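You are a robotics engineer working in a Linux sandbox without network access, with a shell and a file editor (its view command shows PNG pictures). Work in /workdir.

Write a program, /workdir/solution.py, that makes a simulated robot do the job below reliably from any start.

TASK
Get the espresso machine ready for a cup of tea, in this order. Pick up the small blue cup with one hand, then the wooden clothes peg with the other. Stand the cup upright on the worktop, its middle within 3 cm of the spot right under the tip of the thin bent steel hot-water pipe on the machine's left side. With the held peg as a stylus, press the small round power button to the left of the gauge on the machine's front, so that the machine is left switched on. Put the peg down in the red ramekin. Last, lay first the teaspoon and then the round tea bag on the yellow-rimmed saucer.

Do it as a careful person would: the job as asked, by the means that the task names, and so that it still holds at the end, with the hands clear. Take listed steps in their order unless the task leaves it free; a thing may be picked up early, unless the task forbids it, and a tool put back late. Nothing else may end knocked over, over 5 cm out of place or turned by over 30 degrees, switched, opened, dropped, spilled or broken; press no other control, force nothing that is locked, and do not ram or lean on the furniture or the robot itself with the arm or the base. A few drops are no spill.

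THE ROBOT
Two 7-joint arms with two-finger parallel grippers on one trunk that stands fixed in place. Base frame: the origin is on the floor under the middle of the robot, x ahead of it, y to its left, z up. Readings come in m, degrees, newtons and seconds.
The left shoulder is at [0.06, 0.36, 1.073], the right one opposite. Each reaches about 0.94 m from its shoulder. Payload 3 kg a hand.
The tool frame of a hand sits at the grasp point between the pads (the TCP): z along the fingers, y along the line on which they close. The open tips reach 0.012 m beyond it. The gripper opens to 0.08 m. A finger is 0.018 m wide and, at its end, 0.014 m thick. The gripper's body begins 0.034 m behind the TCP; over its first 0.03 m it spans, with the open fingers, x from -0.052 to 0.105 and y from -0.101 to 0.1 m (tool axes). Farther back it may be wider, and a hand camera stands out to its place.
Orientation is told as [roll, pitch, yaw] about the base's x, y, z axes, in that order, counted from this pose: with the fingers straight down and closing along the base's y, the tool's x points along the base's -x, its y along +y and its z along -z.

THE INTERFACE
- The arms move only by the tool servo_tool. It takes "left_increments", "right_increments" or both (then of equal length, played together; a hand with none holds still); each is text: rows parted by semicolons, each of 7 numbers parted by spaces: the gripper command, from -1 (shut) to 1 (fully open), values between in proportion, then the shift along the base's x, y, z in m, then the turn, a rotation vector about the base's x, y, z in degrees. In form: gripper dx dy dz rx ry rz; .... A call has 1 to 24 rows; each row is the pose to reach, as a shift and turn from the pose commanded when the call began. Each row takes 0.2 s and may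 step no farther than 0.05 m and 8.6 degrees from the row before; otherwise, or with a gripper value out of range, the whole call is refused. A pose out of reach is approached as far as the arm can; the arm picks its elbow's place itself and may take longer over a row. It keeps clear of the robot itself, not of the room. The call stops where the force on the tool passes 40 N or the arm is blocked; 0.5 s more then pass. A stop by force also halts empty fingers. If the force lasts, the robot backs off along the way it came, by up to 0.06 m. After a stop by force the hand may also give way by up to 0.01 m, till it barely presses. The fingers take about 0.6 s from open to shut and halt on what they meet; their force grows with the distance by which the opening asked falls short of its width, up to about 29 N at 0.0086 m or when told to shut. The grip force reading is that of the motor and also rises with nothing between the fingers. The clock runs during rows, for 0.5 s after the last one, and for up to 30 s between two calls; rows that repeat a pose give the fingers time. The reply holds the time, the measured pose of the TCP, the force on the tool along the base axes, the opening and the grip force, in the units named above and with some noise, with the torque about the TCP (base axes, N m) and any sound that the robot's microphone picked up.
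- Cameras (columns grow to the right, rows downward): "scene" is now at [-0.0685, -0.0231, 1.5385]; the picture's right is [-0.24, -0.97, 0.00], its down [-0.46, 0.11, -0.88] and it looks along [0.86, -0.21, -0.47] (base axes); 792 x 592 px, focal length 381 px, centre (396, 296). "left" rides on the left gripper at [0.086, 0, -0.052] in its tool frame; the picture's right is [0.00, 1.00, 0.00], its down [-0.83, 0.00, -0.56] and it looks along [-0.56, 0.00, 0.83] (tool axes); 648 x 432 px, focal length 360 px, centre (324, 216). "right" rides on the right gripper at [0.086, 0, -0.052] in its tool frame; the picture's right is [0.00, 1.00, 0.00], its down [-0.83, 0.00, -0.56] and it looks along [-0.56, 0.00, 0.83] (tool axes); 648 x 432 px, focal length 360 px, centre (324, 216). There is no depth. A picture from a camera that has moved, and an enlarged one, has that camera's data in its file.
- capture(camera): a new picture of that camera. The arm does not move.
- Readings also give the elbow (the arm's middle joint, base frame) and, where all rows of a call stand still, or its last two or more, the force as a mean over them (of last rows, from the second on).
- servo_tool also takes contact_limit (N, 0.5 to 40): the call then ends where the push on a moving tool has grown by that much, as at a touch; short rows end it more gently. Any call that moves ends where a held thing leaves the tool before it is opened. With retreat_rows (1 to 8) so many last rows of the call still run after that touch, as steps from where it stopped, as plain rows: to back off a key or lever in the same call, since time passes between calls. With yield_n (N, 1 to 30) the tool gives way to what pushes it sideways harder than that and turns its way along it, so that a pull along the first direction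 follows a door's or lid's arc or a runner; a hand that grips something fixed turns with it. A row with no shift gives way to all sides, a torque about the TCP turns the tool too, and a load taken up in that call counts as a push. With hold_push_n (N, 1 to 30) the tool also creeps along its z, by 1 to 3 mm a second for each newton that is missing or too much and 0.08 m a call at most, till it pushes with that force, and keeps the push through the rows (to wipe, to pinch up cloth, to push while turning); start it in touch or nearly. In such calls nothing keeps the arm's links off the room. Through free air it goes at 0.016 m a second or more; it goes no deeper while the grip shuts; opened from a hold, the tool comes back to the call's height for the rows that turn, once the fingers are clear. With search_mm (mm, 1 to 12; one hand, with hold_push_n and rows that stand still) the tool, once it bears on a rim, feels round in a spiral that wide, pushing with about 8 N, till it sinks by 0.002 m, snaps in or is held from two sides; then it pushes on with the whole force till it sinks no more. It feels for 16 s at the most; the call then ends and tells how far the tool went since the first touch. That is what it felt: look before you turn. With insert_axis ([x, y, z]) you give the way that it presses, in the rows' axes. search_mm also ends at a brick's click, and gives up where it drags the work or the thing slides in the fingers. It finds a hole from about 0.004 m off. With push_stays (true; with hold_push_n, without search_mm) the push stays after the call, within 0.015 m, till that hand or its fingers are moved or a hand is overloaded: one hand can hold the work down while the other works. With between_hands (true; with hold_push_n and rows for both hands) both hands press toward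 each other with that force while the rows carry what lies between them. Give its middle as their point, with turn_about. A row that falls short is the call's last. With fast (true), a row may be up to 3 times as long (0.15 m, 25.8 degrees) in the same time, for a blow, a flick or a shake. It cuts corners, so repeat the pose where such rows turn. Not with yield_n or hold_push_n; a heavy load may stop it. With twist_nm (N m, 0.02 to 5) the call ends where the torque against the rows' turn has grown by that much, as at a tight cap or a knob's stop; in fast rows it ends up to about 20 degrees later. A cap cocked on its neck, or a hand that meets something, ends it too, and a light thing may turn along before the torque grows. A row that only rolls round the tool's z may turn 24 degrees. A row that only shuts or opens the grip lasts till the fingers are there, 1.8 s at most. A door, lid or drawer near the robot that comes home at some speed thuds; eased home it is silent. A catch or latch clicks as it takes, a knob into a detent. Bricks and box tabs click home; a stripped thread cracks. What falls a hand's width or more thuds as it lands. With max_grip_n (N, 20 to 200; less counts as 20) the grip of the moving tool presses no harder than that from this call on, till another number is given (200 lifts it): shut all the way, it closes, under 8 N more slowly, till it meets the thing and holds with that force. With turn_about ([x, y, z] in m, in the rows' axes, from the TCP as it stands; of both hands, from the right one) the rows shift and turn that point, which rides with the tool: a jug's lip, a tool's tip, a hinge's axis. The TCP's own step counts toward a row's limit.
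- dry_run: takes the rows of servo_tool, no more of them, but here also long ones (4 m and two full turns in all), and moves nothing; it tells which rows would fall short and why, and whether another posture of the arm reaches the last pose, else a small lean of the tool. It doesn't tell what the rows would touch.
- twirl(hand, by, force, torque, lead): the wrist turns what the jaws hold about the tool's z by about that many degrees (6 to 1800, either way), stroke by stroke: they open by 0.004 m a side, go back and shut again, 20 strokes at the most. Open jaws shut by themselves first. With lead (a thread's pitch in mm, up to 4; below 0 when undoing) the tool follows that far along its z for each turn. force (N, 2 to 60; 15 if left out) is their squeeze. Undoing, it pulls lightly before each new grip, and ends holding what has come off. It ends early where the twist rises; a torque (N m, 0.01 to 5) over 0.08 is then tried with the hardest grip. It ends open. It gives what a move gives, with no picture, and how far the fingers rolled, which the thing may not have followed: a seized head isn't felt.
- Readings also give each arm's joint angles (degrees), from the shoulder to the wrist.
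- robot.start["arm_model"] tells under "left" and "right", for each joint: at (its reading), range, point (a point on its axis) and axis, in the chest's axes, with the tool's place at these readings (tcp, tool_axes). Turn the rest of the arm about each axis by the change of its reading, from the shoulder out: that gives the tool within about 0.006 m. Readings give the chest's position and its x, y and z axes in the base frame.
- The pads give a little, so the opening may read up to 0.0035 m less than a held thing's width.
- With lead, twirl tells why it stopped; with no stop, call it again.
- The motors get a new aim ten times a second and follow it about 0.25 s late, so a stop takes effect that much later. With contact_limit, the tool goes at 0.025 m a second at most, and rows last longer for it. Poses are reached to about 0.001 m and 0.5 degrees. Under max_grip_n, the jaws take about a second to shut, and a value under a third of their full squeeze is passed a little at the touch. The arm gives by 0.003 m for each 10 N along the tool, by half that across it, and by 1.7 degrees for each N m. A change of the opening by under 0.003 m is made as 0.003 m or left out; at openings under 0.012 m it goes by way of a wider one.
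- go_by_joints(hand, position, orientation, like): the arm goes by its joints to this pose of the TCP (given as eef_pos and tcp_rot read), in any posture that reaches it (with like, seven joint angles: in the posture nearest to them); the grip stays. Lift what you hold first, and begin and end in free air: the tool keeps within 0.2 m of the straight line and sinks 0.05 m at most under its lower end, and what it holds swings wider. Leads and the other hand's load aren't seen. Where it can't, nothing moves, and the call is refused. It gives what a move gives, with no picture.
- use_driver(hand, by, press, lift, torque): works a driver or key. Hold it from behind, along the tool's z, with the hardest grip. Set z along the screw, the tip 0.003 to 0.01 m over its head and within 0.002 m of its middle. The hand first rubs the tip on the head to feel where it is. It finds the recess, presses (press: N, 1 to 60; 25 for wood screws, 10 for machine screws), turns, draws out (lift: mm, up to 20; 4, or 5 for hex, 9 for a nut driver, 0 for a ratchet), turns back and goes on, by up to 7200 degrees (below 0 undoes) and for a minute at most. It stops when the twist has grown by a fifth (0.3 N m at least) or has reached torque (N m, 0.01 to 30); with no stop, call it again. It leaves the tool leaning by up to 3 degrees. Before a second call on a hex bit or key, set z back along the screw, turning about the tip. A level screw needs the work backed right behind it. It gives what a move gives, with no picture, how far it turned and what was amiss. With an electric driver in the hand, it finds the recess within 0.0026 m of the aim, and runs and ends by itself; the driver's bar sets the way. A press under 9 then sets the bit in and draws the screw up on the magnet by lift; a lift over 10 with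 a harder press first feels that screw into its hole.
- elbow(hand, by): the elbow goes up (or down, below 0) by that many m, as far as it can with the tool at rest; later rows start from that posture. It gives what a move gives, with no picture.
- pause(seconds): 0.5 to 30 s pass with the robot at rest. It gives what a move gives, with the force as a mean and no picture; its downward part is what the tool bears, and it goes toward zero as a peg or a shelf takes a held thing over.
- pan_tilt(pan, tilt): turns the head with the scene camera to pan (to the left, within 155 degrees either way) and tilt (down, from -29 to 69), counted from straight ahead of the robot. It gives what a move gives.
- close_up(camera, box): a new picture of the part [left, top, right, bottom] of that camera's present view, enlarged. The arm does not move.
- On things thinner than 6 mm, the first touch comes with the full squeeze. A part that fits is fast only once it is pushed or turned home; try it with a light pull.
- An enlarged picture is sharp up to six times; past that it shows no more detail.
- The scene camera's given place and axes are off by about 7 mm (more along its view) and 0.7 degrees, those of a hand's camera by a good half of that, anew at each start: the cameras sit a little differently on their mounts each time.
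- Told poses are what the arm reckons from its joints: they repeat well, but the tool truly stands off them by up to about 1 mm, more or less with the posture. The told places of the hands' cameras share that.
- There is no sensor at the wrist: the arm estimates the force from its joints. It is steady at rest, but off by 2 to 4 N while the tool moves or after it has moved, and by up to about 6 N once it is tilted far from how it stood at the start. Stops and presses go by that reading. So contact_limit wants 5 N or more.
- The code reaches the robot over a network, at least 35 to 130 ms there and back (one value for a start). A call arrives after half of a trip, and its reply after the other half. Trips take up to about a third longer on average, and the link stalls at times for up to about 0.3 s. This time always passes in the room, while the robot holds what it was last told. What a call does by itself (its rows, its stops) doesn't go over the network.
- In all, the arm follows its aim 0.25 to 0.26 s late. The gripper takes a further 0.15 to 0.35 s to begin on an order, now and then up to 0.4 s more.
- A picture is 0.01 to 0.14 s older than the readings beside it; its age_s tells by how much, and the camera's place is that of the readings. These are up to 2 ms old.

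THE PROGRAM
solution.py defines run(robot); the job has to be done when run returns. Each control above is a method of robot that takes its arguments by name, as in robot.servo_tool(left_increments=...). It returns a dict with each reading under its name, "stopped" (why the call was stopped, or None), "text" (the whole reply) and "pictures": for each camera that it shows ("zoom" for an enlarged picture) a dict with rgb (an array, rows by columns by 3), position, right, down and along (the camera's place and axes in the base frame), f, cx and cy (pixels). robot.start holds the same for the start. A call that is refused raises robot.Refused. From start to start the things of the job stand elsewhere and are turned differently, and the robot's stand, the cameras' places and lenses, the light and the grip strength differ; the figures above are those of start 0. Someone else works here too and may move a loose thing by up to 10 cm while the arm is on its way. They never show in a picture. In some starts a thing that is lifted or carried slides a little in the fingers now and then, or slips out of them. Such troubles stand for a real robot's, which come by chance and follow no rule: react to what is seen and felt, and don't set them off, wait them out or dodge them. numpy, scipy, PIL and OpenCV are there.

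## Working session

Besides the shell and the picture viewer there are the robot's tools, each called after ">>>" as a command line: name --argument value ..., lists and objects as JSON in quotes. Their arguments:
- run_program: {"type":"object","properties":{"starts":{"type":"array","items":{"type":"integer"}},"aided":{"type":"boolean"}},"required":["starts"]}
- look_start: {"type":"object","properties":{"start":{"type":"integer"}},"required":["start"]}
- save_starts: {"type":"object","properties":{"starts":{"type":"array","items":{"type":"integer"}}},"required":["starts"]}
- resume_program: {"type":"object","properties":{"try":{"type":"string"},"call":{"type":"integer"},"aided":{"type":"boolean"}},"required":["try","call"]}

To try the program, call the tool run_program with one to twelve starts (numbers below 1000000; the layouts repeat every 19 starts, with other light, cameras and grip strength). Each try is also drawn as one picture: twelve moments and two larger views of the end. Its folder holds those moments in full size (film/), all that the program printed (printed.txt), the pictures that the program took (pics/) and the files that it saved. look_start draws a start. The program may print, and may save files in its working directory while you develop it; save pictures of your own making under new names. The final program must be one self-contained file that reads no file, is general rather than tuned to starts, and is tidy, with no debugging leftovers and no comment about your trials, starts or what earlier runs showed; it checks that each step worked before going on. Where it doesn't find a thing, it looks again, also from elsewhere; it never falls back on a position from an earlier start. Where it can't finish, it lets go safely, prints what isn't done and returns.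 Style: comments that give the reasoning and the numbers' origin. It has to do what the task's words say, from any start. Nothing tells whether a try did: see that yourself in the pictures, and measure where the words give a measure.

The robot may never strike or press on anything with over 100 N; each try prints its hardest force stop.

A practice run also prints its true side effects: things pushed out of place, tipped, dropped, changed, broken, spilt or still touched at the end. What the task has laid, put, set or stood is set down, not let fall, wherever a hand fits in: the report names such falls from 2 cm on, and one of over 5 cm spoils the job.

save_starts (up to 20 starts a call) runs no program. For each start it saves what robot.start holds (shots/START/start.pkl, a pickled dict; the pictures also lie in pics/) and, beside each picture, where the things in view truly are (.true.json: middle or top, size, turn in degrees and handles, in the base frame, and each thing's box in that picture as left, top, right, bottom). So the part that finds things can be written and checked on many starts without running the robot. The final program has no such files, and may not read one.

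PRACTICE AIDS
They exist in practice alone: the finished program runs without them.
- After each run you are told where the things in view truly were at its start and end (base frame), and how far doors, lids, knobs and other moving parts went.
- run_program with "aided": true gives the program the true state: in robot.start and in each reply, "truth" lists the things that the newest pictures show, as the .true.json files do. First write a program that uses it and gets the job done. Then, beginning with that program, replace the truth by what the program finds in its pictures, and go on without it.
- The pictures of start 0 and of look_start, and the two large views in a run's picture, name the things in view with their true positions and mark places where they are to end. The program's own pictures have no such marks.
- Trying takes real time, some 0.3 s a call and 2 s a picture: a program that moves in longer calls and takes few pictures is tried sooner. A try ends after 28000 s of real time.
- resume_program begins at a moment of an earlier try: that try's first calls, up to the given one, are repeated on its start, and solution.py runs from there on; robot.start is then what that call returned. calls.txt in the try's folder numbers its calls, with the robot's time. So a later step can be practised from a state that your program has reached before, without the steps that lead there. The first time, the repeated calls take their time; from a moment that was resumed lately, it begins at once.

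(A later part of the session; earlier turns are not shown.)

```bash
cd /workdir; cat src/p9*.py; cat dev/tile.py
```

```text
# ---------------------------------------------------------------- the job

TRIES = 8       # for each step: four with the grip that the hand has, and four more with a new one


class Job(Eyes):
    """The steps of the task. Each checks its result, and can be begun anew after a setback."""

    def __init__(self, robot):
        super().__init__(robot)
        self.pressed = False      # whether the button may have been pressed since the lamp was seen dark
        self.setbacks = 0         # in the present step

    def take(self, arm, name, *uses):
        """Picks a thing up with a grip that suits the motions which are to follow."""
        if arm.load == name:
            return
        room, motions = self.room, [GRIPS[name], *uses]
        cuts = np.cumsum([len(motion.bounds) for motion in motions])

        def propose(*choice):
            leg, cost = motions[0](room, *choice[:cuts[0]])
            return [(leg, cost)] + [use(room, leg.hold, *choice[a:b]) for use, a, b in zip(uses, cuts, cuts[1:])]
        self.locate(name)
        leg = self.approach(arm, propose, [motion.bounds for motion in motions], f"take the {name}",
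                            lambda plan: self.confirm(self.view(arm), name))
        if self.enter(arm, leg.poses) and np.linalg.norm(arm.pose[0] - leg.poses[0][0]) > LEAST_GAP:
            self.leave(arm, leg.poses[1:])
            del room.things[name]
            raise Setback(f"the fingers met something on their way to the {name}")
        arm.grip(0.0)
        arm.load, arm.hold, way_out, lift = name, leg.hold, room.way_out(name), room.lift(name)
        del room.things[name]
        room.stowed.discard(name)
        room.handled.update({name} & RESTS.keys())
        if not arm.holds():
            arm.load = None
            arm.grip(leg.opening)
            self.leave(arm, leg.poses[1:])
            raise Setback(f"the fingers missed the {name}")
        if way_out.any():
            self.enter(arm, shifted(arm.pose, way_out + 0.001 * UP)[1:])
        self.leave(arm, shifted(arm.pose, lift * UP)[1:])

    def bring(self, arm, motion, purpose, look):
        """Carries the load to where a motion with it begins, and returns that motion's leg."""
        def propose(*choice):
            return [motion(self.room, arm.hold, *choice)]
        return self.approach(arm, propose, [motion.bounds], purpose, look)

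    def put(self, arm, motion, look=lambda plan: None, beyond=0.0):
        """Sets the load down: it may go beyond its place by that much to find the ground. A touch
        up to 0.015 m early is taken for the ground, since the load may have slid in the fingers."""
        name = arm.load
        leg = self.bring(arm, motion, f"put the {name} down", look)
        p, R = leg.poses[0]
        if self.enter(arm, [(p - beyond * UP, R), *leg.poses[1:]]) and np.linalg.norm(arm.pose[0] - p) > 0.015:
            self.leave(arm, leg.poses[1:])
            raise Setback(f"the {name} met something on its way down")
        place, axes = compose(arm.pose, arm.hold)
        self.room.note(name, (place - (place[2] - WORKTOP) * UP * (name == "cup"), axes))
        arm.load = None
        arm.grip(leg.opening)
        self.leave(arm, leg.poses[1:])

    def watch(self, plan, target, elevations, azimuths, cost=lambda along: 0):
        """Brings the right camera to see the target and, from the side, the peg in the left hand."""
        closing = self.left.pose[1][:, 1]
        self.aim(self.right, target, (0.24, 0.42), elevations, azimuths, postures=plan.postures, cost=lambda camera:
                 cost(camera[:, :, 2]) + 6 * np.maximum(0.6 - np.abs(camera[:, :, 2] @ closing), 0))

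    def look_round(self):
        """The machine stands at the back, toward the corner. Two views of it, with the camera
        rolled apart, let the camera's own errors be told from the machine's place."""
        if self.room is None:
            self.see_room()
        room, right = self.room, self.right
        self.park(self.left)
        if room.machine is None:
            aside = self.rng.uniform(-0.1, 0.2) if self.setbacks else 0
            self.aim(right, np.array([room.front + 0.26, room.wall - 0.33 + aside, PANEL_HEIGHT + 0.02]),
                     (0.22, 0.3), (0.15, 0.4), np.array([0.55, 0.9]) - 2 * aside)
            self.see_machine()
        first = Picture(self.panels[0][0], right.mount).axes
        self.aim(right, room.machine[0], (0.2, 0.3), (0.3, 0.7), bearing(room.machine[1][:, 1]) + np.array([-0.5, 0.5]),
                 lambda camera: camera[:, :, 0] @ first[:, 0] + 3 * camera[:, :, 2] @ first[:, 2])
        self.see_machine()
        self.first_pictures[1].correct(right.mount)
        self.glance(self.first_pictures[1])

    def take_cup(self):
        self.take(self.right, "cup", stand_cup)

    def take_peg(self):
        self.take_cup()
        self.locate("ramekin")
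        self.take(self.left, "peg", press_button, stow_peg)

    def place_cup(self):
        if self.right.load or not self.cup_stands():
            self.take_cup()
            self.put(self.right, stand_cup, beyond=0.003)
            if not self.cup_stands():
                raise Setback("the cup is not under the pipe")

    def lamp_is_lit(self, picture):
        glow = lamp_glow(picture, self.room.machine)
        if abs(glow) < 0.4:       # less than half of its rim tells either way
            raise Setback("the power lamp is not in sight")
        return glow > 0

    def switch_on(self):
        """The button toggles, so after a press the lamp decides whether to press again."""
        left, room = self.left, self.room
        inward = room.machine[1][:, 1]
        if self.pressed:
            self.aim(self.right, room.machine[0], (0.24, 0.4), (0, 0.8), bearing(inward) + np.array([-0.6, 0.6]))
            if self.lamp_is_lit(self.see_machine()):
                return
            self.pressed = False
        self.locate("ramekin")
        self.take(left, "peg", press_button, stow_peg)

        def look(plan):
            self.watch(plan, placed(room.machine, BUTTON[None])[0] - 0.01 * inward, (-0.1, 0.8),
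                       bearing(inward) + np.array([-0.8, 0.8]), lambda along: 6 * np.maximum(0.75 - along @ inward, 0))
            self.see_peg(self.see_machine())
        leg = self.bring(left, press_button, "press the button", look)
        self.leave(left, leg.poses[1:])
        self.pressed = True
        self.press(leg.poses[0], inward)
        self.leave(left, leg.poses[1:])
        picture = self.see_machine()
        self.see_peg(picture)
        if not self.lamp_is_lit(picture):
            self.pressed = False
            raise Setback("the machine is still off")

    def press(self, pose, inward):
        """Goes in by 0.002 m at a time, less than the button's travel, till it clicks or the push is
        more than the 25 N that a switch takes. The range allows for a peg that slides back."""
        rest = np.array(self.rig.readings["left_ft_force"])
        for depth in np.arange(-0.008, 0.015, 0.002):
            self.left.line((pose[0] + depth * inward, pose[1]), 0.005, contact_limit=15)
            readings = self.rig.readings
            if "click" in str(readings.get("heard")) or (rest - readings["left_ft_force"]) @ inward > 27:
                break

    def deliver(self, arm, name, motion, look):
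        """Takes a thing to its holder, unless it was put there and is still seen there. One that
        fell there is picked up and set down properly, unless that keeps failing."""
        if arm.load != name and (name in self.room.stowed or self.setbacks == TRIES - 1) and self.rests(name):
            self.room.stowed.add(name)
            return
        self.locate(RESTS[name].holder)
        self.take(arm, name, motion)
        self.put(arm, motion, look)
        self.room.stowed.add(name)
        if arm is self.left:
            self.park(arm)
        if not self.rests(name):
            raise Setback(f"the {name} is not seen in its place")

    def put_peg_away(self):
        left = self.left

        def look(plan):
            self.watch(plan, self.room.things["ramekin"][0] + 0.06 * UP, (0.4, 1.2), (0.7, 2.9))
            picture = self.view(self.right)
            self.see_peg(picture)
            self.confirm(picture, "ramekin")
        self.deliver(left, "peg", stow_peg, look)

    def lay(self, name, motion):
        self.deliver(self.right, name, motion, lambda plan: self.confirm(self.view(self.right), "saucer"))

    def let_go(self):
        """Sets down whatever is still held, and takes the hands away."""
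        for arm in self.arms:
            if arm.load:
                self.put(arm, set_aside(arm.load), beyond=0.003)
        for arm in self.arms[::-1]:
            self.park(arm)

    def attempt(self, step):
        """Repeats a step till it works. A grip with which it keeps failing is given up for a new one."""
        for count in range(TRIES):
            self.setbacks = count
            try:
                if count == TRIES // 2 and self.room:
                    self.let_go()
                step()
                return True
            except (Setback, ValueError) as setback:      # a fit or a search may meet a degenerate case
                print(f"Setback: {setback}.")
        return False

    def run(self):
        placings = [("put the peg in the ramekin", self.put_peg_away),
                    ("lay the teaspoon on the saucer", lambda: self.lay("spoon", lay_spoon)),
                    ("lay the tea bag on the saucer", lambda: self.lay("tea bag", lay_bag))]
        standing = ("stand the cup under the pipe", self.place_cup)
        steps = [("find the machine", self.look_round), ("pick up the cup", self.take_cup),
                 ("pick up the peg", self.take_peg), standing, ("switch the machine on", self.switch_on), *placings]
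        done = {}
        # Things may have been moved meanwhile. Gone through again, a step only looks, unless it is undone.
        for words, step in (*steps, placings[1], placings[0], standing):
            done[words] = self.attempt(step)
            if not done[words]:
                break
        undone = [words for words, _ in steps if not done.get(words)]
        if self.room and not self.attempt(self.let_go):
            undone.append("take the hands clear")
        print("Not done: " + "; ".join(undone) + "." if undone else "All done.")


def run(robot):
    Job(robot).run()
import cv2,numpy as np,sys,glob
run=sys.argv[1]; fs=sorted(glob.glob(f'/workdir/runs/{run}/pics/*.png')); a,b=int(sys.argv[2]),int(sys.argv[3]); fs=[f for f in fs if a<=int(f.split('/')[-1][:3])<=b]
cols=4 if len(fs)>9 else 3; w,h=(372,248) if cols==4 else (486,324)
ims=[cv2.putText(cv2.resize((255*(cv2.imread(f)/255.)**0.7).astype(np.uint8),(w,h),interpolation=cv2.INTER_AREA),f.split('/')[-1][:-4],(5,20),0,0.6,(0,255,255),2) for f in fs]
while len(ims)%cols: ims.append(0*ims[0])
cv2.imwrite('/workdir/dev/'+(sys.argv[4] if len(sys.argv)>4 else 'm1.png'),np.vstack([np.hstack(ims[i:i+cols]) for i in range(0,len(ims),cols)]))
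```

```bash
cd /workdir; python dev/tile.py 022_start95 120 154
```

```text
(no output)
```

View /workdir/dev/m1.png

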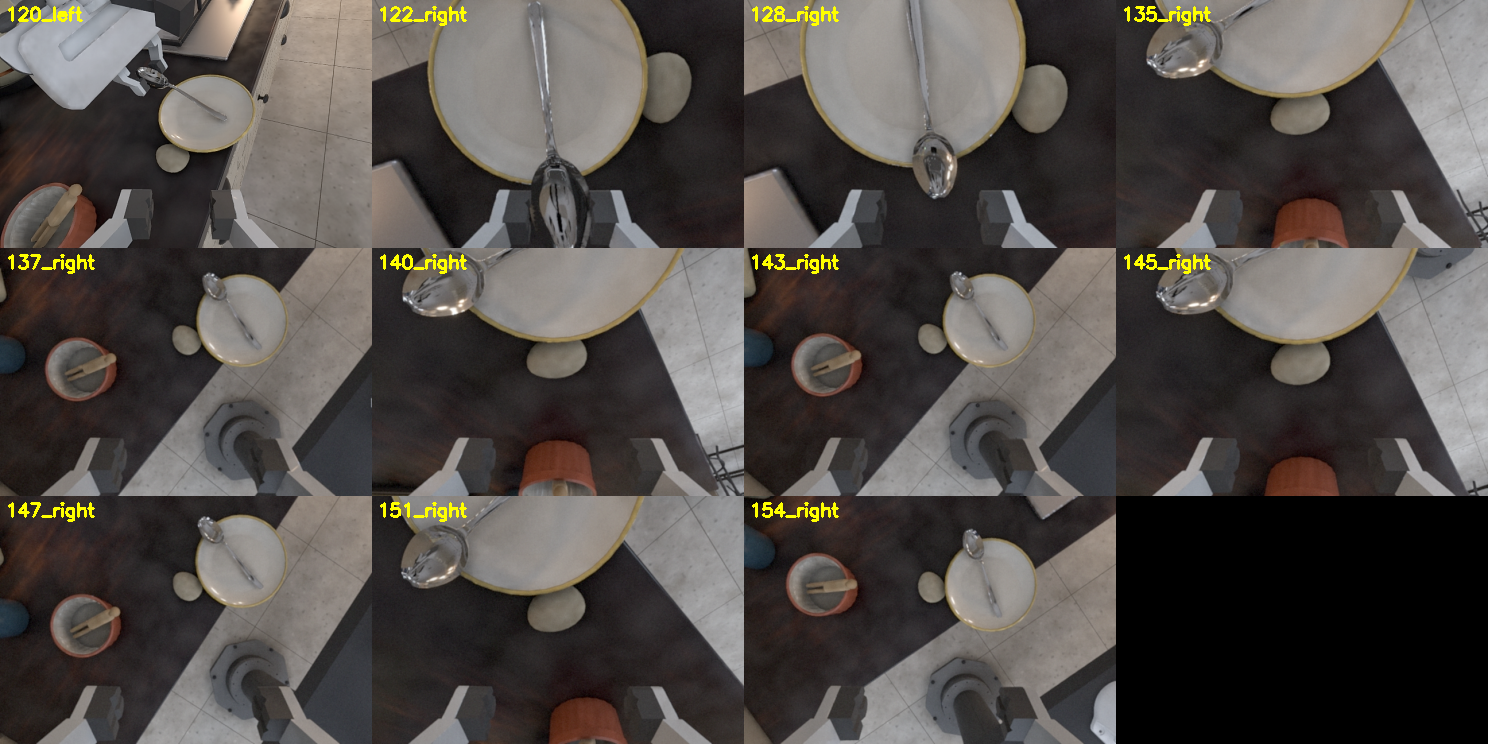

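```bash
cd /workdir; cat src/p8*.py; cat dev/r77.py
```

```text
# ---------------------------------------------------------------- looking

MOVED = 0.012           # a smaller change in a thing's place may be an error of measurement
MOVED_AT_MOST = 0.12    # someone else may move a thing by 0.1 m


class Eyes(Hands):
    """Keeps what is known of the room up to date with the hand cameras."""

    def __init__(self, robot):
        super().__init__(robot)
        self.pads, self.panels = {}, []
        self.first_pictures = []
        for arm in self.arms:
            shot, (p, R) = robot.start["pictures"][arm.side], arm.pose
            corners = placed((p, R), PAD_CORNERS)
            pixels, quality = pad_corners(Picture(shot, arm.mount), corners)
            # Without a clear match the camera is taken as specified.
            self.pads[arm] = (shot, corners, pixels) if quality > 0.4 else (shot, corners[:0], pixels[:0])
            arm.mount = calibrate(self.pads[arm])[0]
            self.first_pictures.append(self.picture(arm.side, arm.mount, shot))

    def picture(self, camera, mount, shot=None):
        shot = shot or self.rig.call("capture", camera=camera)["pictures"][camera]
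        hidden = [np.c_[centres[0], radii] for centres, radii in (arm.spheres() for arm in self.arms)]
        return Picture(shot, mount, np.concatenate(hidden))

    def view(self, arm):
        return self.picture(arm.side, arm.mount)

    def see_room(self):
        """Finds the worktop's edges anywhere within the arms' reach. Each is measured by the hand
        that begins more nearly over it; the head looks last."""
        left, right = self.first_pictures

        def pictures(*first):
            yield from first
            self.rig.call("pan_tilt", pan=self.rng.uniform(-20, 10), tilt=40)
            yield self.picture("scene", np.zeros(6))
        # From the robot's side, the worktop's dark front face adds about 0.01 m.
        front = border(pictures(right, left), [0, -0.25], [0, 0.1], -X, (0.35, 0.75)) + 0.01
        wall = border(pictures(left, right), [front + 0.02, 0], [front + 0.3, 0], Y, (0, 0.5))
        # The hob's dark skirt looks like worktop for 0.007 m.
        hob = border(pictures(right, left), [front + 0.08, 0], [front + 0.35, 0], -Y, (-0.55, -0.1)) + 0.007
        self.room = Room(front, wall, hob)

    def see_machine(self):
        """Looks for the panel with the right camera. Every view of it improves the machine's pose
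        and that camera's calibration. Returns the picture."""
        room, picture = self.room, self.view(self.right)
        if room.machine is None:
            depths, widths = np.arange(0.2, 0.5, 0.005), np.arange(room.hob, room.wall, 0.005)
            places, yaws = grid(room.front + depths, widths, [PANEL_HEIGHT]), np.arange(-1.5, 0.5, 0.15)
        else:
            places = room.machine[0] + grid(*[np.arange(-3, 4) * 0.004] * 2, [0])
            yaws = bearing(room.machine[1][:, 0]) + np.array([-0.02, 0.02])
        score, pose = spot_thing(picture, panel_edges, places, yaws, rise=0.003)
        if score < 0.65:          # the gauge and one button make that much
            raise Setback("the machine's panel is not in sight")
        self.panels.append((picture.shot, picture.project(placed(pose, np.array([BUTTON, -BUTTON])))))
        guess = [*pose[0][:2], bearing(pose[1][:, 0])]
        self.right.mount, room.machine = calibrate(self.pads[self.right], self.panels, guess)
        picture.correct(self.right.mount)
        return picture

    def see_peg(self, picture):
        """Measures how the peg lies in the left hand. Of that arm, only the fingers hide it."""
        left, own = self.left, fingers(self.left.opening)
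        picture = Picture(picture.shot, self.right.mount, np.c_[placed(left.pose, own[:, :3]), own[:, 3]])
        left.hold = peg_hold(picture, left.pose, left.hold)

    def find(self, picture, name, reach, flattest):
        """The pose of a thing within reach of where it was last seen, or None. Places are left out
        where the sight is flatter than given, something else is in it, or it is far off the picture.
        A thing that has been in a hand may lie on a holder, or partly so."""
        room, look, last = self.room, LOOKS[name], self.room.last_seen.get(name)
        ignored, uneven = {name, "worktop", *(() if name in RESTS else RESTS)}, {}
        if name in room.handled:
            ignored.update(HEIGHTS)
            uneven = dict(settle=partial(room.settle, name), retint=partial(room.retint, name))
        depths, widths = np.arange(0, 0.45, 0.004), np.arange(room.hob, room.wall, 0.004)
        places = grid(room.front + depths, widths, [WORKTOP + look.origin])
        if last is not None:
            places = places[spread(places, last) < reach]
        sights = picture.sight(places)
        rays = (places + (look.top - look.origin) * UP)[:, None] + sights[:, None] * column(np.arange(12) * 0.008)
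        clear = distance(room.all_but(ignored), rays).min(1) > 0
        clear &= (sights[:, 2] > flattest) & (sights @ picture.axes[:, 2] < -0.5)
        score, pose = spot_thing(picture, look.model, places[clear], look.yaws, **uneven)
        # Right at the worktop's edge, a strip of floor can look like a peg.
        if score < look.least or pose[0][0] < room.front + 0.005:
            score, pose = 0, None
        holder = uneven and room.things.get(RESTS[name].holder)
        resting = holder and spot_resting(picture, name, holder[0], score)
        return only(room.settle(name, np.r_[resting[0], bearing(resting[1][:, 0])][None])) if resting else pose

    def glance(self, picture, *wanted):
        """Measures the wanted things, and notes which of the others have been moved. Returns the
        names of those seen. Only the wanted ones are trusted to a sight flatter than 27 degrees."""
        room, seen = self.room, set()
        for name in LOOKS:
            if name in (self.left.load, self.right.load) or (name in room.handled and name not in wanted):
                continue
            old, flattest = room.things.get(name), 0.0 if name in wanted else 0.45
            pose = old and self.find(picture, name, MOVED, flattest)
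            pose = pose or self.find(picture, name, MOVED_AT_MOST if old else 1.0, flattest)
            stayed = old and pose and np.linalg.norm(pose[0] - old[0]) < MOVED
            if pose and name == "cup":
                pose = handle_pose(picture, pose[0]) or (stayed and (pose[0], old[1]))
            elif pose and old and name in ("peg", "tea bag") and pose[1][:, 0] @ old[1][:, 0] < 0:
                pose = pose[0], pose[1] @ turn(UP, np.pi)       # both ends look alike
            if pose:
                seen.add(name)
                if name in wanted or not stayed:
                    room.note(name, pose)
        return seen

    def overlook(self, arm, target, distances, anew):
        """Aims a camera at the target from as steeply above as can be; anew, from some other side."""
        wish = anew * 0.5 * heading(self.rng.uniform(-1.5, 2.5)) - UP
        self.aim(arm, target, distances, (0.8, 1.55), cost=lambda camera: -5 * camera[:, :, 2] @ wish)

    def locate(self, name):
        """Makes sure that a thing's place is known. It is looked for from above: where it was last
        seen, then elsewhere, with a hand that is free if there is one."""
        room = self.room
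        arm = self.left if self.right.load and not self.left.load else self.right
        for attempt in range(4):
            if name in room.things:
                return
            target = np.array([room.front + 0.16, self.rng.uniform(room.hob + 0.15, room.wall - 0.15), WORKTOP])
            if attempt % 2 == 0 and name in room.last_seen:     # but not under the machine or at the cabinet
                limits = [room.front, room.hob], [room.front + 0.27, room.wall - 0.05]
                target[:2] = np.clip(room.last_seen[name][:2], *limits)
            if attempt == 1 and not self.other(arm).load:
                self.park(self.other(arm))
            self.overlook(arm, target, (0.33, 0.45), attempt > 0)
            self.glance(self.view(arm), name)
        if name not in room.things:
            raise Setback(f"the {name} is nowhere to be seen")

    def fits(self, picture, name, retint=None):
        """Whether a thing shows at its known place, if only in part: that scores 0.4 or more, and a
        place beside it 0.3 at most."""
        pose = self.room.things[name]
        edges = LOOKS[name].model(picture.sight(pose[0]) @ pose[1])
        return picture.match(edges, stack_of(pose), 0.006, retint)[0] > 0.35

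    def confirm(self, picture, name):
        """Measures a thing again from close by; if it isn't seen, its place is forgotten. Too little
        may show for that of a holder, or of a thing that has fallen: these only have to fit."""
        room = self.room
        if name in room.handled and self.fits(picture, name, partial(room.retint, name)):
            self.glance(picture)
        elif name not in self.glance(picture, name) and not (name in PROFILES and self.fits(picture, name)):
            del room.things[name]
            raise Setback(f"the {name} is not where it was")

    def rests(self, name):
        """Whether a thing is seen in or on its holder: from where the right hand is, else from above."""
        room, holder = self.room, RESTS[name].holder
        for attempt in range(3):
            if attempt:
                self.locate(holder)
                self.overlook(self.right, room.things[holder][0], (0.24, 0.35), attempt > 1)
            picture = self.view(self.right)
            if holder not in self.glance(picture, holder):
                if attempt:
                    del room.things[holder]
                continue
            pose = spot_resting(picture, name, room.things[holder][0])
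            if pose:
                room.note(name, pose)
                return True
        room.things.pop(name, None)
        return False

    def cup_stands(self):
        """Whether the cup is seen upright under the pipe: its axis and its middle, which the handle
        puts 0.02 m off the axis, must both lie within 0.03 m less the error of measurement."""
        room = self.room
        if "cup" not in self.glance(self.view(self.right), "cup"):
            room.things.pop("cup", None)
            self.locate("cup")
        place, axes = room.things["cup"]
        return max(np.linalg.norm(place + out * axes[:, 0] - room.spot) for out in (0, 0.02)) < 0.025
exec(open('/workdir/dev/lib.py').read())
def offline(run):
    s=int(run.split('start')[1]); e=Job(Rb(s%19))
    # mounts from this run's own first pictures
    for a in e.arms:
        shot=loadpic(f'/workdir/runs/{run}/pics/000_{a.side}.png'); tool=tool_of(shot)
        c=placed(tool,PAD_CORNERS); px,ql=pad_corners(Picture(shot,np.zeros(6)),c); e.pads[a]=(shot,c,px); a.mount=calibrate(e.pads[a])[0]
    e.first_pictures=[Picture(e.pads[a][0],a.mount) for a in e.arms]
    e.see_room(); return e
def tool_of(shot):
    told=np.stack([shot["right"],shot["down"],shot["along"]],-1); R=Rotation.from_matrix(told@CAMERA_AXES.T).as_matrix()
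    return shot["position"]-R@CAMERA_AT,R
def pic(run,n,e,side='right',opening=0.03):
    shot=loadpic(f'/workdir/runs/{run}/pics/{n:03d}_{side}.png'); own=fingers(opening)
    return Picture(shot,getattr(e,side).mount,np.c_[placed(tool_of(shot),own[:,:3]),own[:,3]])
def machine(e,run,ns):
    for n in ns:
        e.view=lambda arm: pic(run,n,e,opening=0.08); e.see_machine()
if __name__=='__main__':
    run='014_start77'; e=offline(run); machine(e,run,[5,9]); R=e.room
    print(R.front,R.wall,R.hob,R.machine[0])
    e.first_pictures[1].correct(e.right.mount); e.glance(e.first_pictures[1])
    e.glance(pic(run,105,e),'spoon'); print({k:v[0] for k,v in R.things.items()})
    del R.things['spoon']; R.handled.add('spoon')
    for n in [119,124,128,132,135,138,141,145,148,153,157]:
        s=e.glance(pic(run,n,e),'spoon'); p=R.things.get('spoon')
        print(n,s,p and (p[0],np.degrees(bearing(p[1][:,0])).round(1),p[1][2,0].round(3)),R.things['saucer'][0],R.supports('spoon'),R.way_out('spoon'))
```

```bash
cd /workdir; python dev/tile.py 022_start95 85 120; ls runs/022_start95/film; sed -n 66,102p runs/022_start95/calls.txt | tr '\n' ';'
```

```text
00_0s.png
01_18s.png
02_35s.png
03_53s.png
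04_71s.png
05_90s.png
06_108s.png
07_131s.png
08_171s.png
09_203s.png
10_238s.png
11_267s.png
66 124.0 s go_by_joints;67 126.0 s servo_tool;68 126.1 s capture;69 127.1 s servo_tool;70 129.9 s servo_tool;71 131.5 s servo_tool;72 133.3 s servo_tool;73 134.3 s servo_tool;74 136.3 s go_by_joints;75 138.1 s servo_tool;76 139.6 s servo_tool;77 141.6 s go_by_joints;78 141.7 s capture;79 161.6 s servo_tool;80 163.6 s go_by_joints;81 163.7 s capture;82 164.7 s servo_tool;83 167.5 s servo_tool;84 169.1 s servo_tool;85 170.9 s servo_tool;86 171.9 s servo_tool;87 172.9 s servo_tool;88 174.8 s go_by_joints;89 176.1 s go_by_joints;90 176.3 s capture;91 179.4 s go_by_joints;92 181.8 s go_by_joints;93 182.9 s go_by_joints;94 183.0 s capture;95 185.1 s go_by_joints;96 185.2 s capture;97 186.3 s servo_tool;98 188.6 s servo_tool;99 190.4 s servo_tool;100 191.6 s servo_tool;101 191.7 s capture;102 195.3 s servo_tool;
```

View /workdir/dev/m1.png

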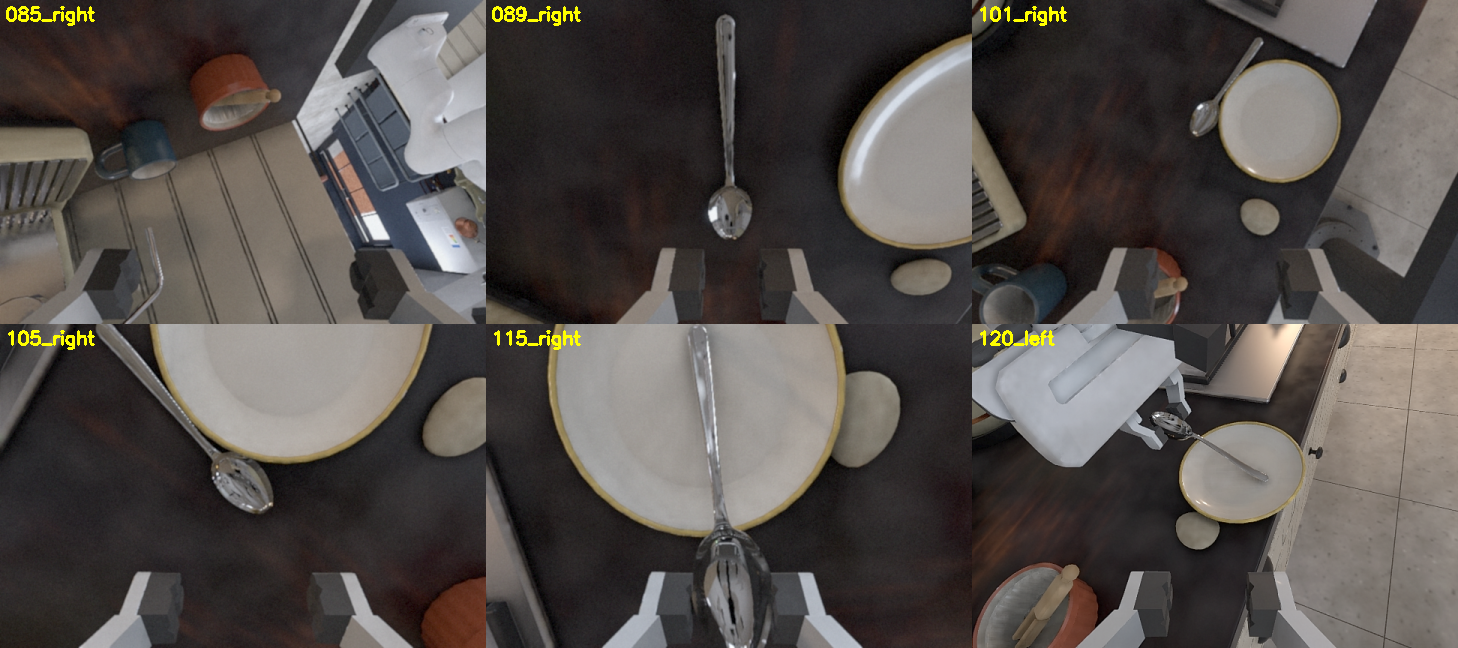

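```bash
cd /workdir; cat src/p6*.py
```

```text
# ---------------------------------------------------------------- the room and the motions in it

class Room:
    """What is known of the room: the worktop's edges, the machine's pose and the loose things'."""

    def __init__(self, front, wall, hob):
        self.front, self.wall, self.hob = front, wall, hob
        self.machine = None
        self.things, self.last_seen = {}, {}
        self.stowed = set()       # the things that were put in or on their holders
        self.handled = Counter()  # how often each flat thing was gripped; it may then lie on others

    def note(self, name, pose):
        """A holder that was moved takes along what lies in it."""
        for other in self.stowed & self.things.keys():
            if RESTS[other].holder == name:
                place, axes = self.things[other]
                self.things[other] = place + pose[0] - self.last_seen[name], axes
        self.things[name], self.last_seen[name] = pose, pose[0]

    def blocks(self):
        """The obstacles by name. The fittings are measured from the worktop's edges. Till the
        machine is found, all of the worktop counts as taken."""
        known = {
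            "worktop": [block([self.front + 1, 0, WORKTOP - 0.5], [1, 2, 0.5])],
            "hob": [block([self.front + 1.05, self.hob - 1, WORKTOP], [1, 1, HOB_HEIGHT])],
            "fittings": [
                block([self.front + 1, self.wall + 1, 1], [1, 1, 2]),              # tall cabinet
                block([self.front + 1.27, 0, WALL_UNITS + 0.5], [1, 2, 0.5]),      # wall cupboards
                block([self.front + 1.1, self.hob - 1.015, WORKTOP], [1, 1, 0.053]),   # the hob's grates
                block([self.front + 1.42, 0, WORKTOP], [1, 2, 0.26]),              # kettle, at the back
                post([-0.08, 0], 0.15, 1.65)],                                     # the robot's trunk
        }
        if self.machine is None:
            known["machine"] = [block([self.front + 1.22, 0, WORKTOP], [1, 2, 0.35])]
            known["loose things"] = [block([self.front + 1, 0, WORKTOP], [1, 2, 0.08])]
        else:
            yaw = bearing(self.machine[1][:, 0])
            for name, parts in MACHINE_PARTS.items():
                known[name] = [block(placed(self.machine, (low + high)[None] / 2)[0], (high - low) / 2, yaw)
                               for low, high in np.array(parts).reshape(-1, 3, 2).transpose(0, 2, 1)]
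        for name, pose in self.things.items():
            known[name] = outline_of(name, pose)
        return known

    def all_but(self, names):
        return [b for name, blocks in self.blocks().items() if name not in names for b in blocks]

    def risk(self, name, places):
        """How much harm a thing's fall from these places would do: 1 for each 0.05 m of height, and
        more near the edges, where it could bounce on to the floor or the hob."""
        inside = np.minimum(places[..., 0] - self.front, places[..., 1] - self.hob)
        return care(name) * (places[..., 2] - WORKTOP) / 0.05 + 6 * dislike(inside - 0.03, 0.04)

    def ground(self, places):
        """The height of what a thing can come to lie on: worktop, hob, saucer or ramekin."""
        height = np.where(places[..., 1] < self.hob, HOB_HEIGHT, 0)
        for name, (radii, heights) in PROFILES.items():
            if name in self.things:
                height = np.maximum(height, np.interp(spread(places, self.things[name][0]), radii, heights, right=0))
        return WORKTOP + height

    def settle(self, name, rows):
        """The poses in which a thing rests at rows of x, y, z, yaw: it tips so that its balance is
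        lowest. The steepest is the peg's slope in the ramekin."""
        (along, under, balance), rises = KEELS[name], np.linspace(-0.65, 0.65, 27)
        ahead, heights = heading(rows[:, 3]), np.zeros((len(rises), len(rows)))
        for k, rise in enumerate(rises):
            ground = self.ground(rows[:, None, :3] + column(along * np.cos(rise)) * ahead[:, None])
            heights[k] = (ground - under / np.cos(rise) - along * np.sin(rise)).max(1)
        best = (heights + column(balance * np.sin(rises))).argmin(0)
        return level_pose(np.c_[rows[:, :2], heights[best, range(len(rows))]], rows[:, 3], rises[best])

    def retint(self, name, places, tints):
        """A thing shows otherwise against the pale holders. Over the hob and the rims, which have
        edges of their own, nothing can be told."""
        tints = np.where(column(self.ground(places)) > WORKTOP, RESTS[name].tint, tints)
        tints[places[..., 1] < self.hob] = np.nan
        for holder in PROFILES.keys() & self.things.keys():
            tints[np.abs(spread(places, self.things[holder][0]) - PROFILES[holder][0][-1] + 0.002) < 0.006] = np.nan
        return tints

    def supports(self, name):
        """What a thing lies on besides the worktop."""
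        if name not in self.handled or self.things[name][0][2] < WORKTOP + UNDERSIDE[name] + 0.002:
            return []
        blocks, centres = self.blocks(), placed(self.things[name], SHAPES[name][:, :3])
        centres[:, 2] = WORKTOP
        return [other for other in HEIGHTS if distance(blocks.get(other, []), centres).min() < 0.005]

    def lift(self, name):
        """How far a thing is raised before it is carried off: 0.02 m, and out of what it lies in."""
        return 0.02 + max([HEIGHTS[other] - SAUCER_FLOOR for other in self.supports(name)], default=0)

    def way_out(self, name):
        """The shift that draws a thing out from under the saucer's rim, where it reaches under
        that, till its spheres are a radius clear. Lifted there, it would tip the saucer."""
        if "saucer" not in self.things or name == "cup" or self.supports(name):
            return np.zeros(3)
        spokes = (placed(self.things[name], SHAPES[name][:, :3]) - self.things["saucer"][0]) * [1, 1, 0]
        shortest = min(spokes, key=np.linalg.norm)
        return unit(shortest) * np.clip(SAUCER_RADIUS + 0.014 - np.linalg.norm(shortest), 0, 0.035)

    @property
    def spot(self):
        """The place on the worktop under the pipe's tip."""
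        return np.r_[placed(self.machine, PIPE_TIP[None])[0, :2], WORKTOP]


def outline_of(name, pose):
    """Blocks round a loose thing."""
    place, yaw = pose[0], bearing(pose[1][:, 0])
    if name == "ramekin":
        return [post(place, RAMEKIN_RADIUS, WORKTOP + RAMEKIN_HEIGHT)]
    if name == "saucer":
        return [post(place, SAUCER_RADIUS, WORKTOP + SAUCER_HEIGHT)]
    if name == "tea bag":
        return [post(place, BAG_RADIUS, place[2] + 0.012)]
    if name == "cup":
        return [post(place, CUP_RADIUS, WORKTOP + CUP_HEIGHT),
                block(place + heading(yaw) * CUP_HANDLE / 2, [CUP_HANDLE / 2, 0.006, CUP_HEIGHT], yaw)]
    blocks = []
    for shape in np.split(SHAPES[name], [7] if name == "spoon" else []):      # handle and bowl
        centres = shape[:, :3] @ pose[1].T @ turn(UP, yaw)
        low, high = (centres - shape[:, 3:]).min(0), (centres + shape[:, 3:]).max(0)
        blocks.append(block(place + turn(UP, yaw) @ (low + high) / 2, (high - low) / 2, yaw))
    return blocks


def choices(*bounds):
    """Marks a motion with the ranges of its free choices. A motion takes the room, the hold (the
    thing's pose in the tool frame) where there is one, and arrays of choices; it gives a leg and a cost."""
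    def mark(motion):
        motion.bounds = list(bounds)
        return motion
    return mark


ANY_WAY, EITHER = (-np.pi, np.pi), (-1, 1)


def shifted(pose, *shifts):
    """The pose, and the poses reached from it by one shift after another."""
    poses = [pose]
    for shift in shifts:
        poses.append((poses[-1][0] + shift, pose[1]))
    return poses


def leaning(azimuth, tilt, lean, flip):
    """Tool axes: the fingers tilt from straight down toward the azimuth and close across it, and
    the hand leans to one side. flip puts the camera before or behind the fingers."""
    ahead = heading(azimuth)
    z = ahead * column(np.sin(tilt)) - UP * column(np.cos(tilt))
    return turn(ahead, lean) @ tool_axes(z, np.cross(UP, ahead) * column(sign(flip)))


def span(width, skew):
    """The opening for a rod that the fingers, 0.018 m wide, straddle askew."""
    return width / np.cos(skew) + 0.018 * np.abs(np.tan(skew))


def pinch(room, name, along, skew, R, opening, over=0.0015):
    """The leg to a flat thing, with the hold that it gives, and its cost. The fingers take it so far
    along its x, their lowest corner a little over its underside, or over a holder that is in their
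    way, which costs depth of grip. Where they close askew, the thing turns to fit them.
    A fingertip reaches 0.009 m to either side, 0.014 m outward and 0.012 m beyond the TCP."""
    (place, axes), supports = room.things[name], room.supports(name)
    point = place + column(along) * axes[:, 0]
    p = point - 0.007 * R[:, :, 2]        # it lies between the last 0.01 m of the pads
    drop = np.abs(R[:, 2]) @ [0.009, 0.014, 0.012] + np.abs(R[:, 2, 1]) * opening / 2
    p[:, 2] = point[:, 2] - UNDERSIDE[name] + over + drop
    swept = grid(np.array([-1, 0, 1]) * (0.009 + LEAST_GAP), np.linspace(-1, 1, 13), [0.012])
    tips = placed((p, R), swept * np.stack(np.broadcast_arrays(1, column(opening / 2 + 0.014 + LEAST_GAP), 1), -1))
    lost = np.maximum(room.ground(tips) + 0.001 - tips[..., 2], 0).max(1) * bool(supports)
    p[:, 2] += lost
    turned = turn(UP, skew) @ axes
    hold = compose(undo((p, R)), (point - column(along) * turned[:, :, 0], turned))
    poses = shifted((p, R), (room.lift(name) + 0.005) * UP, -0.055 * R[:, :, 2])
    near, shape, way_out = ("worktop", name, *supports), SHAPES[name], room.way_out(name)
    extra = loaded(opening, name, (hold[0] + way_out @ R, hold[1]))
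    # A thing that already lies close to another can't be asked to keep more distance than it has.
    gap = (distance(room.all_but(near), placed((place + way_out, axes), shape[:, :3])) - shape[:, 3]).min()
    extra[:, -len(shape):, 3] -= max(0, 2 * LEAST_GAP - gap)
    return Leg(poses, extra, near, len(shape) + 2, None, opening, hold), 600 * lost


@choices((-1.5, 1.5), (0, 1), (0.042, 0.052), EITHER, (0, 1))
def grip_cup(room, azimuth, slant, height, flip, steep):
    """Across the cup's body, with the handle well clear of the fingers. Under the pipe only two
    ranges of tilt keep the camera off both pipe and worktop: one with it below, one with it on top.
    The lower the grip, the less the cup can swivel in it."""
    place, axes = room.things["cup"]
    R = leaning(azimuth, np.where(flip < 0, 1.02 + 0.28 * slant, 0.72 + 0.16 * slant), 0 * slant, flip)
    way = unit(column(steep) * UP - column(1 - steep) * R[:, :, 2])
    pose = place + column(height) * UP - 0.005 * R[:, :, 2], R
    leg = Leg(shifted(pose, 0.08 * way), fingers(FULL_OPENING), ("worktop", "cup"),
              opening=FULL_OPENING, hold=compose(undo(pose), (place, axes)))
    return leg, 20 * (height - 0.042) + 2 * np.maximum(np.abs(R[:, :, 1] @ axes[:, 0]) - 0.65, 0)


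@choices(EITHER, (0.014, 0.032), (-0.2, 0.7), (-0.1, 0.1), (-0.9, 0.9), EITHER)
def grip_peg(room, end, offset, tilt, lean, skew, flip):
    """Near one end, so that the other stands out as the stylus; the round head is the better one.
    The less the fingers tilt, the longer is the line along which they hold. They open 0.0075 m
    wider on either side than the peg is thick, as they do for the spoon."""
    azimuth = bearing(room.things["peg"][1][:, 0]) + np.pi * (end < 0) + skew
    leg, cost = pinch(room, "peg", -offset * sign(end), skew, leaning(azimuth, tilt, lean, flip), span(0.028, skew))
    return leg, cost + 0.2 * (end < 0) + tilt ** 2 + 6 * np.abs(lean) + 2 * np.abs(skew) + 3 * skew ** 2


@choices((-0.06, 0.035), (-0.7, 0.7), (-0.24, 0.24), (-0.7, 0.7), EITHER, (0.0015, 0.004))
def grip_spoon(room, along, tilt, lean, skew, flip, over):
    """Near the neck, where the spoon balances and its handle arches 0.01 m over the worktop. Fingers
    that lean roll the flat handle on its edge, so they rather take it higher up. Past the neck,
    they go across the bowl, 0.043 by 0.027 m, which is round enough to be taken as it lies. A spoon
    that was gripped before may lie upside down, its neck flat on the ground: then the fingers go
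    right down, to bowl and neck by turns."""
    before, by_bowl = room.handled["spoon"], along > 0.012
    R = leaning(bearing(room.things["spoon"][1][:, 0]) + skew, tilt, lean, flip)
    opening = np.where(by_bowl, np.hypot(0.043 * np.sin(skew), 0.027 * np.cos(skew)) + 0.012, span(0.02, skew))
    arch = 0 if before else np.interp(along, [-0.045, -0.01], [0.3, 1]) * ~by_bowl
    leg, cost = pinch(room, "spoon", np.where(by_bowl, SPOON_BOWL, along), skew * ~by_bowl, R, opening, over * arch)
    askew = tilt ** 2 + 3 * np.abs(lean) + 30 * lean ** 2 + 2 * np.abs(skew)
    return leg, cost + askew + 100 * over + 60 * np.maximum(-along, 0) + 3 * (by_bowl != before % 2)


@choices(ANY_WAY, (-0.7, 0.7), (0.006, 0.016))
def grip_bag(room, azimuth, tilt, play):
    """Across its middle, rather the narrow way: it folds between the fingers and springs back later."""
    none, askew = 0 * tilt, azimuth - bearing(room.things["tea bag"][1][:, 0])
    opening = 0.04 + 0.009 * np.sin(askew) ** 2 + play
    leg, cost = pinch(room, "tea bag", none, none, leaning(azimuth, tilt, none, none), opening)
    return leg, cost + 2 * tilt ** 2 + 0.4 * np.sin(askew) ** 2 - 100 * (play - 0.016)


def setting(name, hold, goal, near, *shifts):
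    """The leg that brings a held thing to the pose goal, with room for the fingers to open."""
    poses = shifted(compose(goal, undo(hold)), *shifts)
    return Leg(poses, loaded(FREED[name], name, hold), near, len(SHAPES[name]) + 2, name, FREED[name])


def set_aside(name):
    """The motion that puts a thing on any free place of the worktop, as it lay: within reach, and
    half a spoon's length from the edges."""
    @choices((0, 1), (0, 1), ANY_WAY)
    def motion(room, hold, depth, width, yaw):
        place = np.c_[room.front + 0.07 + 0.2 * depth, room.hob + 0.07 + (room.wall - room.hob - 0.14) * width,
                      0 * yaw + WORKTOP + UNDERSIDE[name] + 0.001]
        taken = room.all_but(["worktop"]) + [post(room.spot, 0.04, 1)]
        leg = setting(name, hold, (place, turn(UP, yaw)), ("worktop",), 0.03 * UP, 0.04 * UP)
        return leg, 2 * dislike(distance(taken, place) - 0.04, 0.04)
    return motion


@choices((-0.3, 1.4), (0, 0.008), (0.1, 1.2))
def stand_cup(room, hold, azimuth, short, slope):
    """With its handle, the cup's middle lies 0.02 m off its axis; halfway between the two goes on
    the spot. The cup comes in low, and may stay a little short where the hand needs the room."""
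    axes = turn(UP, azimuth - bearing(hold[1][..., 2, :]))
    place = room.spot - 0.01 * axes[:, :, 0] - column(short) * heading(azimuth)
    way = UP * column(np.sin(slope)) - heading(azimuth) * column(np.cos(slope))
    return setting("cup", hold, (place, axes), ("worktop",), 0.015 * UP, 0.065 * way), 60 * short + slope


def stylus(hold):
    """+1 where the peg's head is the end that stands out of the fingers, -1 where its fork is."""
    return sign(np.einsum("...i,...i", hold[0], hold[1][..., 0]))


def pointing(hold, tip, way, roll):
    """The pose of a held peg whose free end lies at tip and points along way."""
    x = way * column(stylus(hold))
    return tip - PEG_HALF * way, turn(x, roll) @ tool_axes(x, UP)[..., [2, 0, 1]]


@choices((-0.5, 0.5), (-0.5, 0.5), ANY_WAY)
def press_button(room, hold, aside, down, roll):
    """The tip goes along the button's axis, from 0.03 m before it to 0.004 m past its face. The
    peg points as nearly that way as can be, lest it swivel in the fingers."""
    across, inward, _ = room.machine[1].T
    way = unit(inward + column(aside) * across - column(down) * UP)
    goal = pointing(hold, placed(room.machine, BUTTON[None])[0] + 0.004 * inward, way, roll)
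    poses = shifted(compose(goal, undo(hold)), -0.034 * inward)
    return Leg(poses, loaded(2 * PEG_RADIUS, "peg", hold), ("panel",), len(SHAPES["peg"])), 5 * (aside ** 2 + down ** 2)


@choices(ANY_WAY, (0.6, 1.0), ANY_WAY)
def stow_peg(room, hold, azimuth, slope, roll):
    """The peg is longer than the ramekin is wide, so it goes in aslant, its free end just over the
    far side of the floor. Let go, it sinks on the rim: by 0.017 m from the steepest slope."""
    way = heading(azimuth) * column(np.cos(slope)) - UP * column(np.sin(slope))
    tip = room.things["ramekin"][0] + (RAMEKIN_FLOOR_RADIUS - 0.009) * heading(azimuth) + (RAMEKIN_FLOOR + 0.006) * UP
    leg = setting("peg", hold, pointing(hold, tip, way, roll), ("ramekin",), 0.055 * UP - 0.015 * heading(azimuth))
    return leg._replace(free=len(SHAPES["peg"])), 2 * (slope - 0.6)


def laying(room, name, hold, place, axes):
    """The leg that lays a thing at a place on the saucer, or just so much higher that the opened
    fingers stay off its slope; also how far out those reach. It begins so low that a thing which
    slips there falls by less than 0.05 m."""
    corners = grid([-0.009, 0.009], np.array([-1, 1]) * (FREED[name] / 2 + 0.014), [0.012])
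    tips = placed(compose((place, axes), undo(hold)), corners)
    out = spread(tips, room.things["saucer"][0])
    slope = WORKTOP + np.interp(out, [SAUCER_FLOOR_RADIUS, SAUCER_RADIUS], [SAUCER_FLOOR, SAUCER_HEIGHT])
    place = place + column(np.maximum(slope + 0.004 - tips[..., 2], 0).max(1)) * UP
    return setting(name, hold, (place, axes), ("saucer", "worktop"), 0.038 * UP), out.max(1)


@choices(ANY_WAY, EITHER)
def lay_spoon(room, hold, yaw, side):
    """To one side of the saucer, which leaves the other to the tea bag, with the bowl well inside.
    The handle stands out over the rim, and had better not point at the tea bag. The spoon comes
    down level till its handle is on the rim, so the bowl sinks by 0.01 m when it is let go."""
    axes = turn(UP, yaw)
    place = room.things["saucer"][0] + 0.018 * column(sign(side)) * axes[:, :, 1] - 0.01 * axes[:, :, 0] + 0.016 * UP
    end, bag = place - SPOON_HALF * axes[:, :, 0], room.things.get("tea bag")
    cost = 0 if bag is None else 2 * dislike(spread(end, bag[0]) - 0.03, 0.03)
    return laying(room, "spoon", hold, place, axes)[0], cost


@choices(ANY_WAY, ANY_WAY, (0, 0.03))
def lay_bag(room, hold, yaw, azimuth, off):
    """As near the saucer's middle as the spoon allows."""
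    place = room.things["saucer"][0] + column(off) * heading(azimuth) + (SAUCER_FLOOR + LEAST_GAP) * UP
    leg, out = laying(room, "tea bag", hold, place, turn(UP, yaw))
    return leg, 60 * out


GRIPS = {"cup": grip_cup, "peg": grip_peg, "spoon": grip_spoon, "tea bag": grip_bag}
```

```bash
cd /workdir; cat src/p7*.py
```

```text
# ---------------------------------------------------------------- moving

PARKED = np.radians([25, -50, 0, 120, 0, 110, 0])    # folded beside the head, far from the worktop
GUARD = 8       # N: a push that ends a close approach; the force reading itself strays by up to 4


class NoWay(Setback):
    """The planner found no motion. It searches at random, so it may find one next time."""


class Hands:
    """Moves both arms through the room."""

    def __init__(self, robot):
        self.rig = Rig(robot)
        self.arms = self.left, self.right = Arm(self.rig, "left"), Arm(self.rig, "right")
        self.rng = np.random.default_rng(0)       # for the searches
        self.room = None

    def other(self, arm):
        return self.left if arm is self.right else self.right

    def space(self, arm, postures=None):
        """The room with the other arm in it, as it stands or in all the given postures."""
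        return Space(arm.chain, self.room.blocks(), self.other(arm).spheres(postures))

    def check(self, stopped=None):
        """After a move: the loads must still be in the fingers, and nothing was in the way."""
        for arm in self.arms:
            if arm.load and not arm.holds():
                name, arm.load = arm.load, None
                self.room.last_seen[name] = compose(arm.pose, arm.hold)[0]
                arm.grip(FREED[name])
                self.back_off(arm)
                raise Setback(f"the {name} slipped out of the fingers")
        if stopped:
            raise Setback(f"a move was stopped: {stopped}")

    def passable(self, arm, leg):
        """Whether the hand can go straight from where it is through a leg's poses, in their order."""
        leg = leg._replace(poses=[stack_of(arm.pose), *leg.poses])
        _, gap, freedom, miss = self.space(arm).follow(arm.q[None], leg)
        return gap[0] > 0.001 and freedom[0] > 0 and miss[0] < 0.001

    def back_off(self, arm):
        """What the fingers lost may stand between them, so they leave it by a cup's height:
        straight up if there is room, or else backward."""
        p, R = arm.pose
        for way in (UP, unit(UP - R[:, 2]), -R[:, 2]):
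            goal = p + CUP_HEIGHT * way, R
            if self.passable(arm, Leg([stack_of(goal)], arm.extra(), ("worktop",), 2)):
                arm.line(goal, 0.015)
                return

    def risk(self, arm, q):
        return self.room.risk(arm.load, compose(arm.chain.pose(q), arm.hold)[0]) if arm.load else np.zeros(len(q))

    def go(self, arm, goal):
        """Goes to a posture by a free way, unless the arm is within a degree of it."""
        if np.abs(goal - arm.q).max() < 0.02:
            return
        way = route(self.space(arm), arm.q, goal, arm.extra(), lambda q: self.risk(arm, q), self.rng)
        if way is None:
            raise NoWay(f"the {arm.side} arm finds no free way")
        for posture in way:
            for q in hops(arm.chain, arm.q, posture):
                self.check(arm.hop(q))

    def park(self, arm):
        """The last joint stays as it is: that saves turning it."""
        if np.abs(arm.q - PARKED)[:6].max() > 0.15:
            self.go(arm, np.r_[PARKED[:6], np.clip(arm.q[6], -1.5, 1.5)])

    def give_way(self, arm, postures, gap=0.02):
        """Takes an arm out of the way of the other's postures. A load stays low over the worktop.
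        The cup stays upright, and turns little if that will do: more would roll the wrist over."""
        space = self.space(arm, postures)
        if space.gap_to_other(*arm.spheres())[0] > gap:
            return
        if not arm.load:
            return self.park(arm)
        room, axes = self.room, compose(arm.pose, arm.hold)[1]

        def propose(x, y, z, yaw, roll, pitch):
            thing = np.stack([x, y, z], -1), turn(UP, yaw) @ turn(np.stack([roll, pitch, 0 * roll], -1), 1.0) @ axes
            leg = Leg([compose(thing, undo(arm.hold))], arm.extra(), gone=arm.load)
            return [(leg, 0.3 * room.risk(arm.load, thing[0]))]

        def bounds(height, yaw):
            tip = (-0.05, 0.05) if arm.load == "cup" else (-1, 1)
            return [[(room.front - 0.05, room.front + 0.35), (room.hob, room.wall),
                     (WORKTOP + 0.02, WORKTOP + height), (-yaw, yaw), tip, tip]]
        space.apart += gap - 0.02
        plan = arm.load == "cup" and search(space, arm.q, propose, bounds(0.05, 1.0), self.rng, least=0.012)
        plan = plan or self.plan(arm, space, propose, bounds(0.35, np.pi), "make room", least=0.012)
        self.go(arm, plan.postures[0])

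    def plan(self, arm, space, propose, bounds, purpose, **options):
        for _ in range(3):
            plan = search(space, arm.q, propose, bounds, self.rng, **options)
            if plan:
                return plan
        raise NoWay(f"the {arm.side} arm finds no way to {purpose}")

    def reach(self, arm, plan):
        """Goes to where a plan's leg begins. Where there is no way, the other arm makes more room."""
        postures = np.r_[np.linspace(arm.q, plan.postures[-1], 8), plan.postures]
        self.give_way(self.other(arm), postures)
        try:
            self.go(arm, plan.postures[-1])
        except NoWay:
            self.give_way(self.other(arm), postures, 0.07)
            self.go(arm, plan.postures[-1])

    def approach(self, arm, propose, bounds, purpose, look):
        """Goes to where a leg begins and calls look() there, since things may have been moved.
        Returns the leg as fitted to what was seen. It is planned anew where it no longer fits or
        no longer begins within a step of the hand."""
        for _ in range(4):
            plan = self.plan(arm, Space(arm.chain, self.room.blocks()), propose, bounds, purpose)
            if not arm.load:
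                arm.grip(max(arm.asked, plan.leg.opening))
            self.reach(arm, plan)
            if not arm.load:
                arm.grip(plan.leg.opening)
            look(plan)
            leg = subset(propose(*column(plan.choice))[0][0], [0])
            close = len(between(arm.pose, only(leg.poses[-1]))) == 1
            if close and self.passable(arm, leg._replace(poses=leg.poses[::-1])):
                return subset(leg, 0)
        raise Setback(f"things keep moving as the {arm.side} hand comes to {purpose}")

    def enter(self, arm, poses):
        """Follows poses, given last to first, gently. Returns whether a touch ended it early."""
        for pose in poses[::-1]:
            touched = arm.line(pose, contact_limit=GUARD)
            self.check()
            if touched:
                return True
        return False

    def leave(self, arm, poses):
        """Follows poses away from the work, at 0.075 m a second."""
        for pose in poses:
            self.check(arm.line(pose, 0.015))

    def aim(self, arm, target, distances, elevations, azimuths=ANY_WAY, cost=None, postures=None):
        """Brings a hand's camera to look at the target, with nothing in between. cost prices the
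        camera's axes. The other arm may be about to take the given postures."""
        now, dead_ends = self.space(arm), []

        def propose(azimuth, elevation, away, roll):
            along = heading(azimuth) * column(np.cos(elevation)) - UP * column(np.sin(elevation))
            # The target sits a little above the picture's middle, away from the fingers.
            camera = turn(along, roll) @ tool_axes(along, heading(azimuth)) @ turn(X, -0.15)
            R = camera @ CAMERA_AXES.T
            p = target - column(away) * along - R @ CAMERA_AT
            # The last 0.07 m before the target are its own and its holder's room.
            sight = target - column(np.linspace(0.07, away, 9, axis=1)) * along[:, None]
            hindrance = 3 * dislike(now.gap_of_points(sight), 0.015)
            hindrance += sum(4 * dislike(np.linalg.norm(p - end, axis=1), 0.15) for end in dead_ends)
            return [(Leg([(p, R)], arm.extra()), 3 * away + hindrance + (cost(camera) if cost else 0))]
        bounds = [[azimuths, elevations, distances, ANY_WAY]]
        while len(dead_ends) < 3:
            plan = self.plan(arm, self.space(arm, postures), propose, bounds, "get a view", least=0.012)
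            try:
                return self.go(arm, plan.postures[0])
            except NoWay:
                dead_ends.append(plan.poses[0][0])
        raise NoWay(f"the {arm.side} arm finds no way to a view")
```

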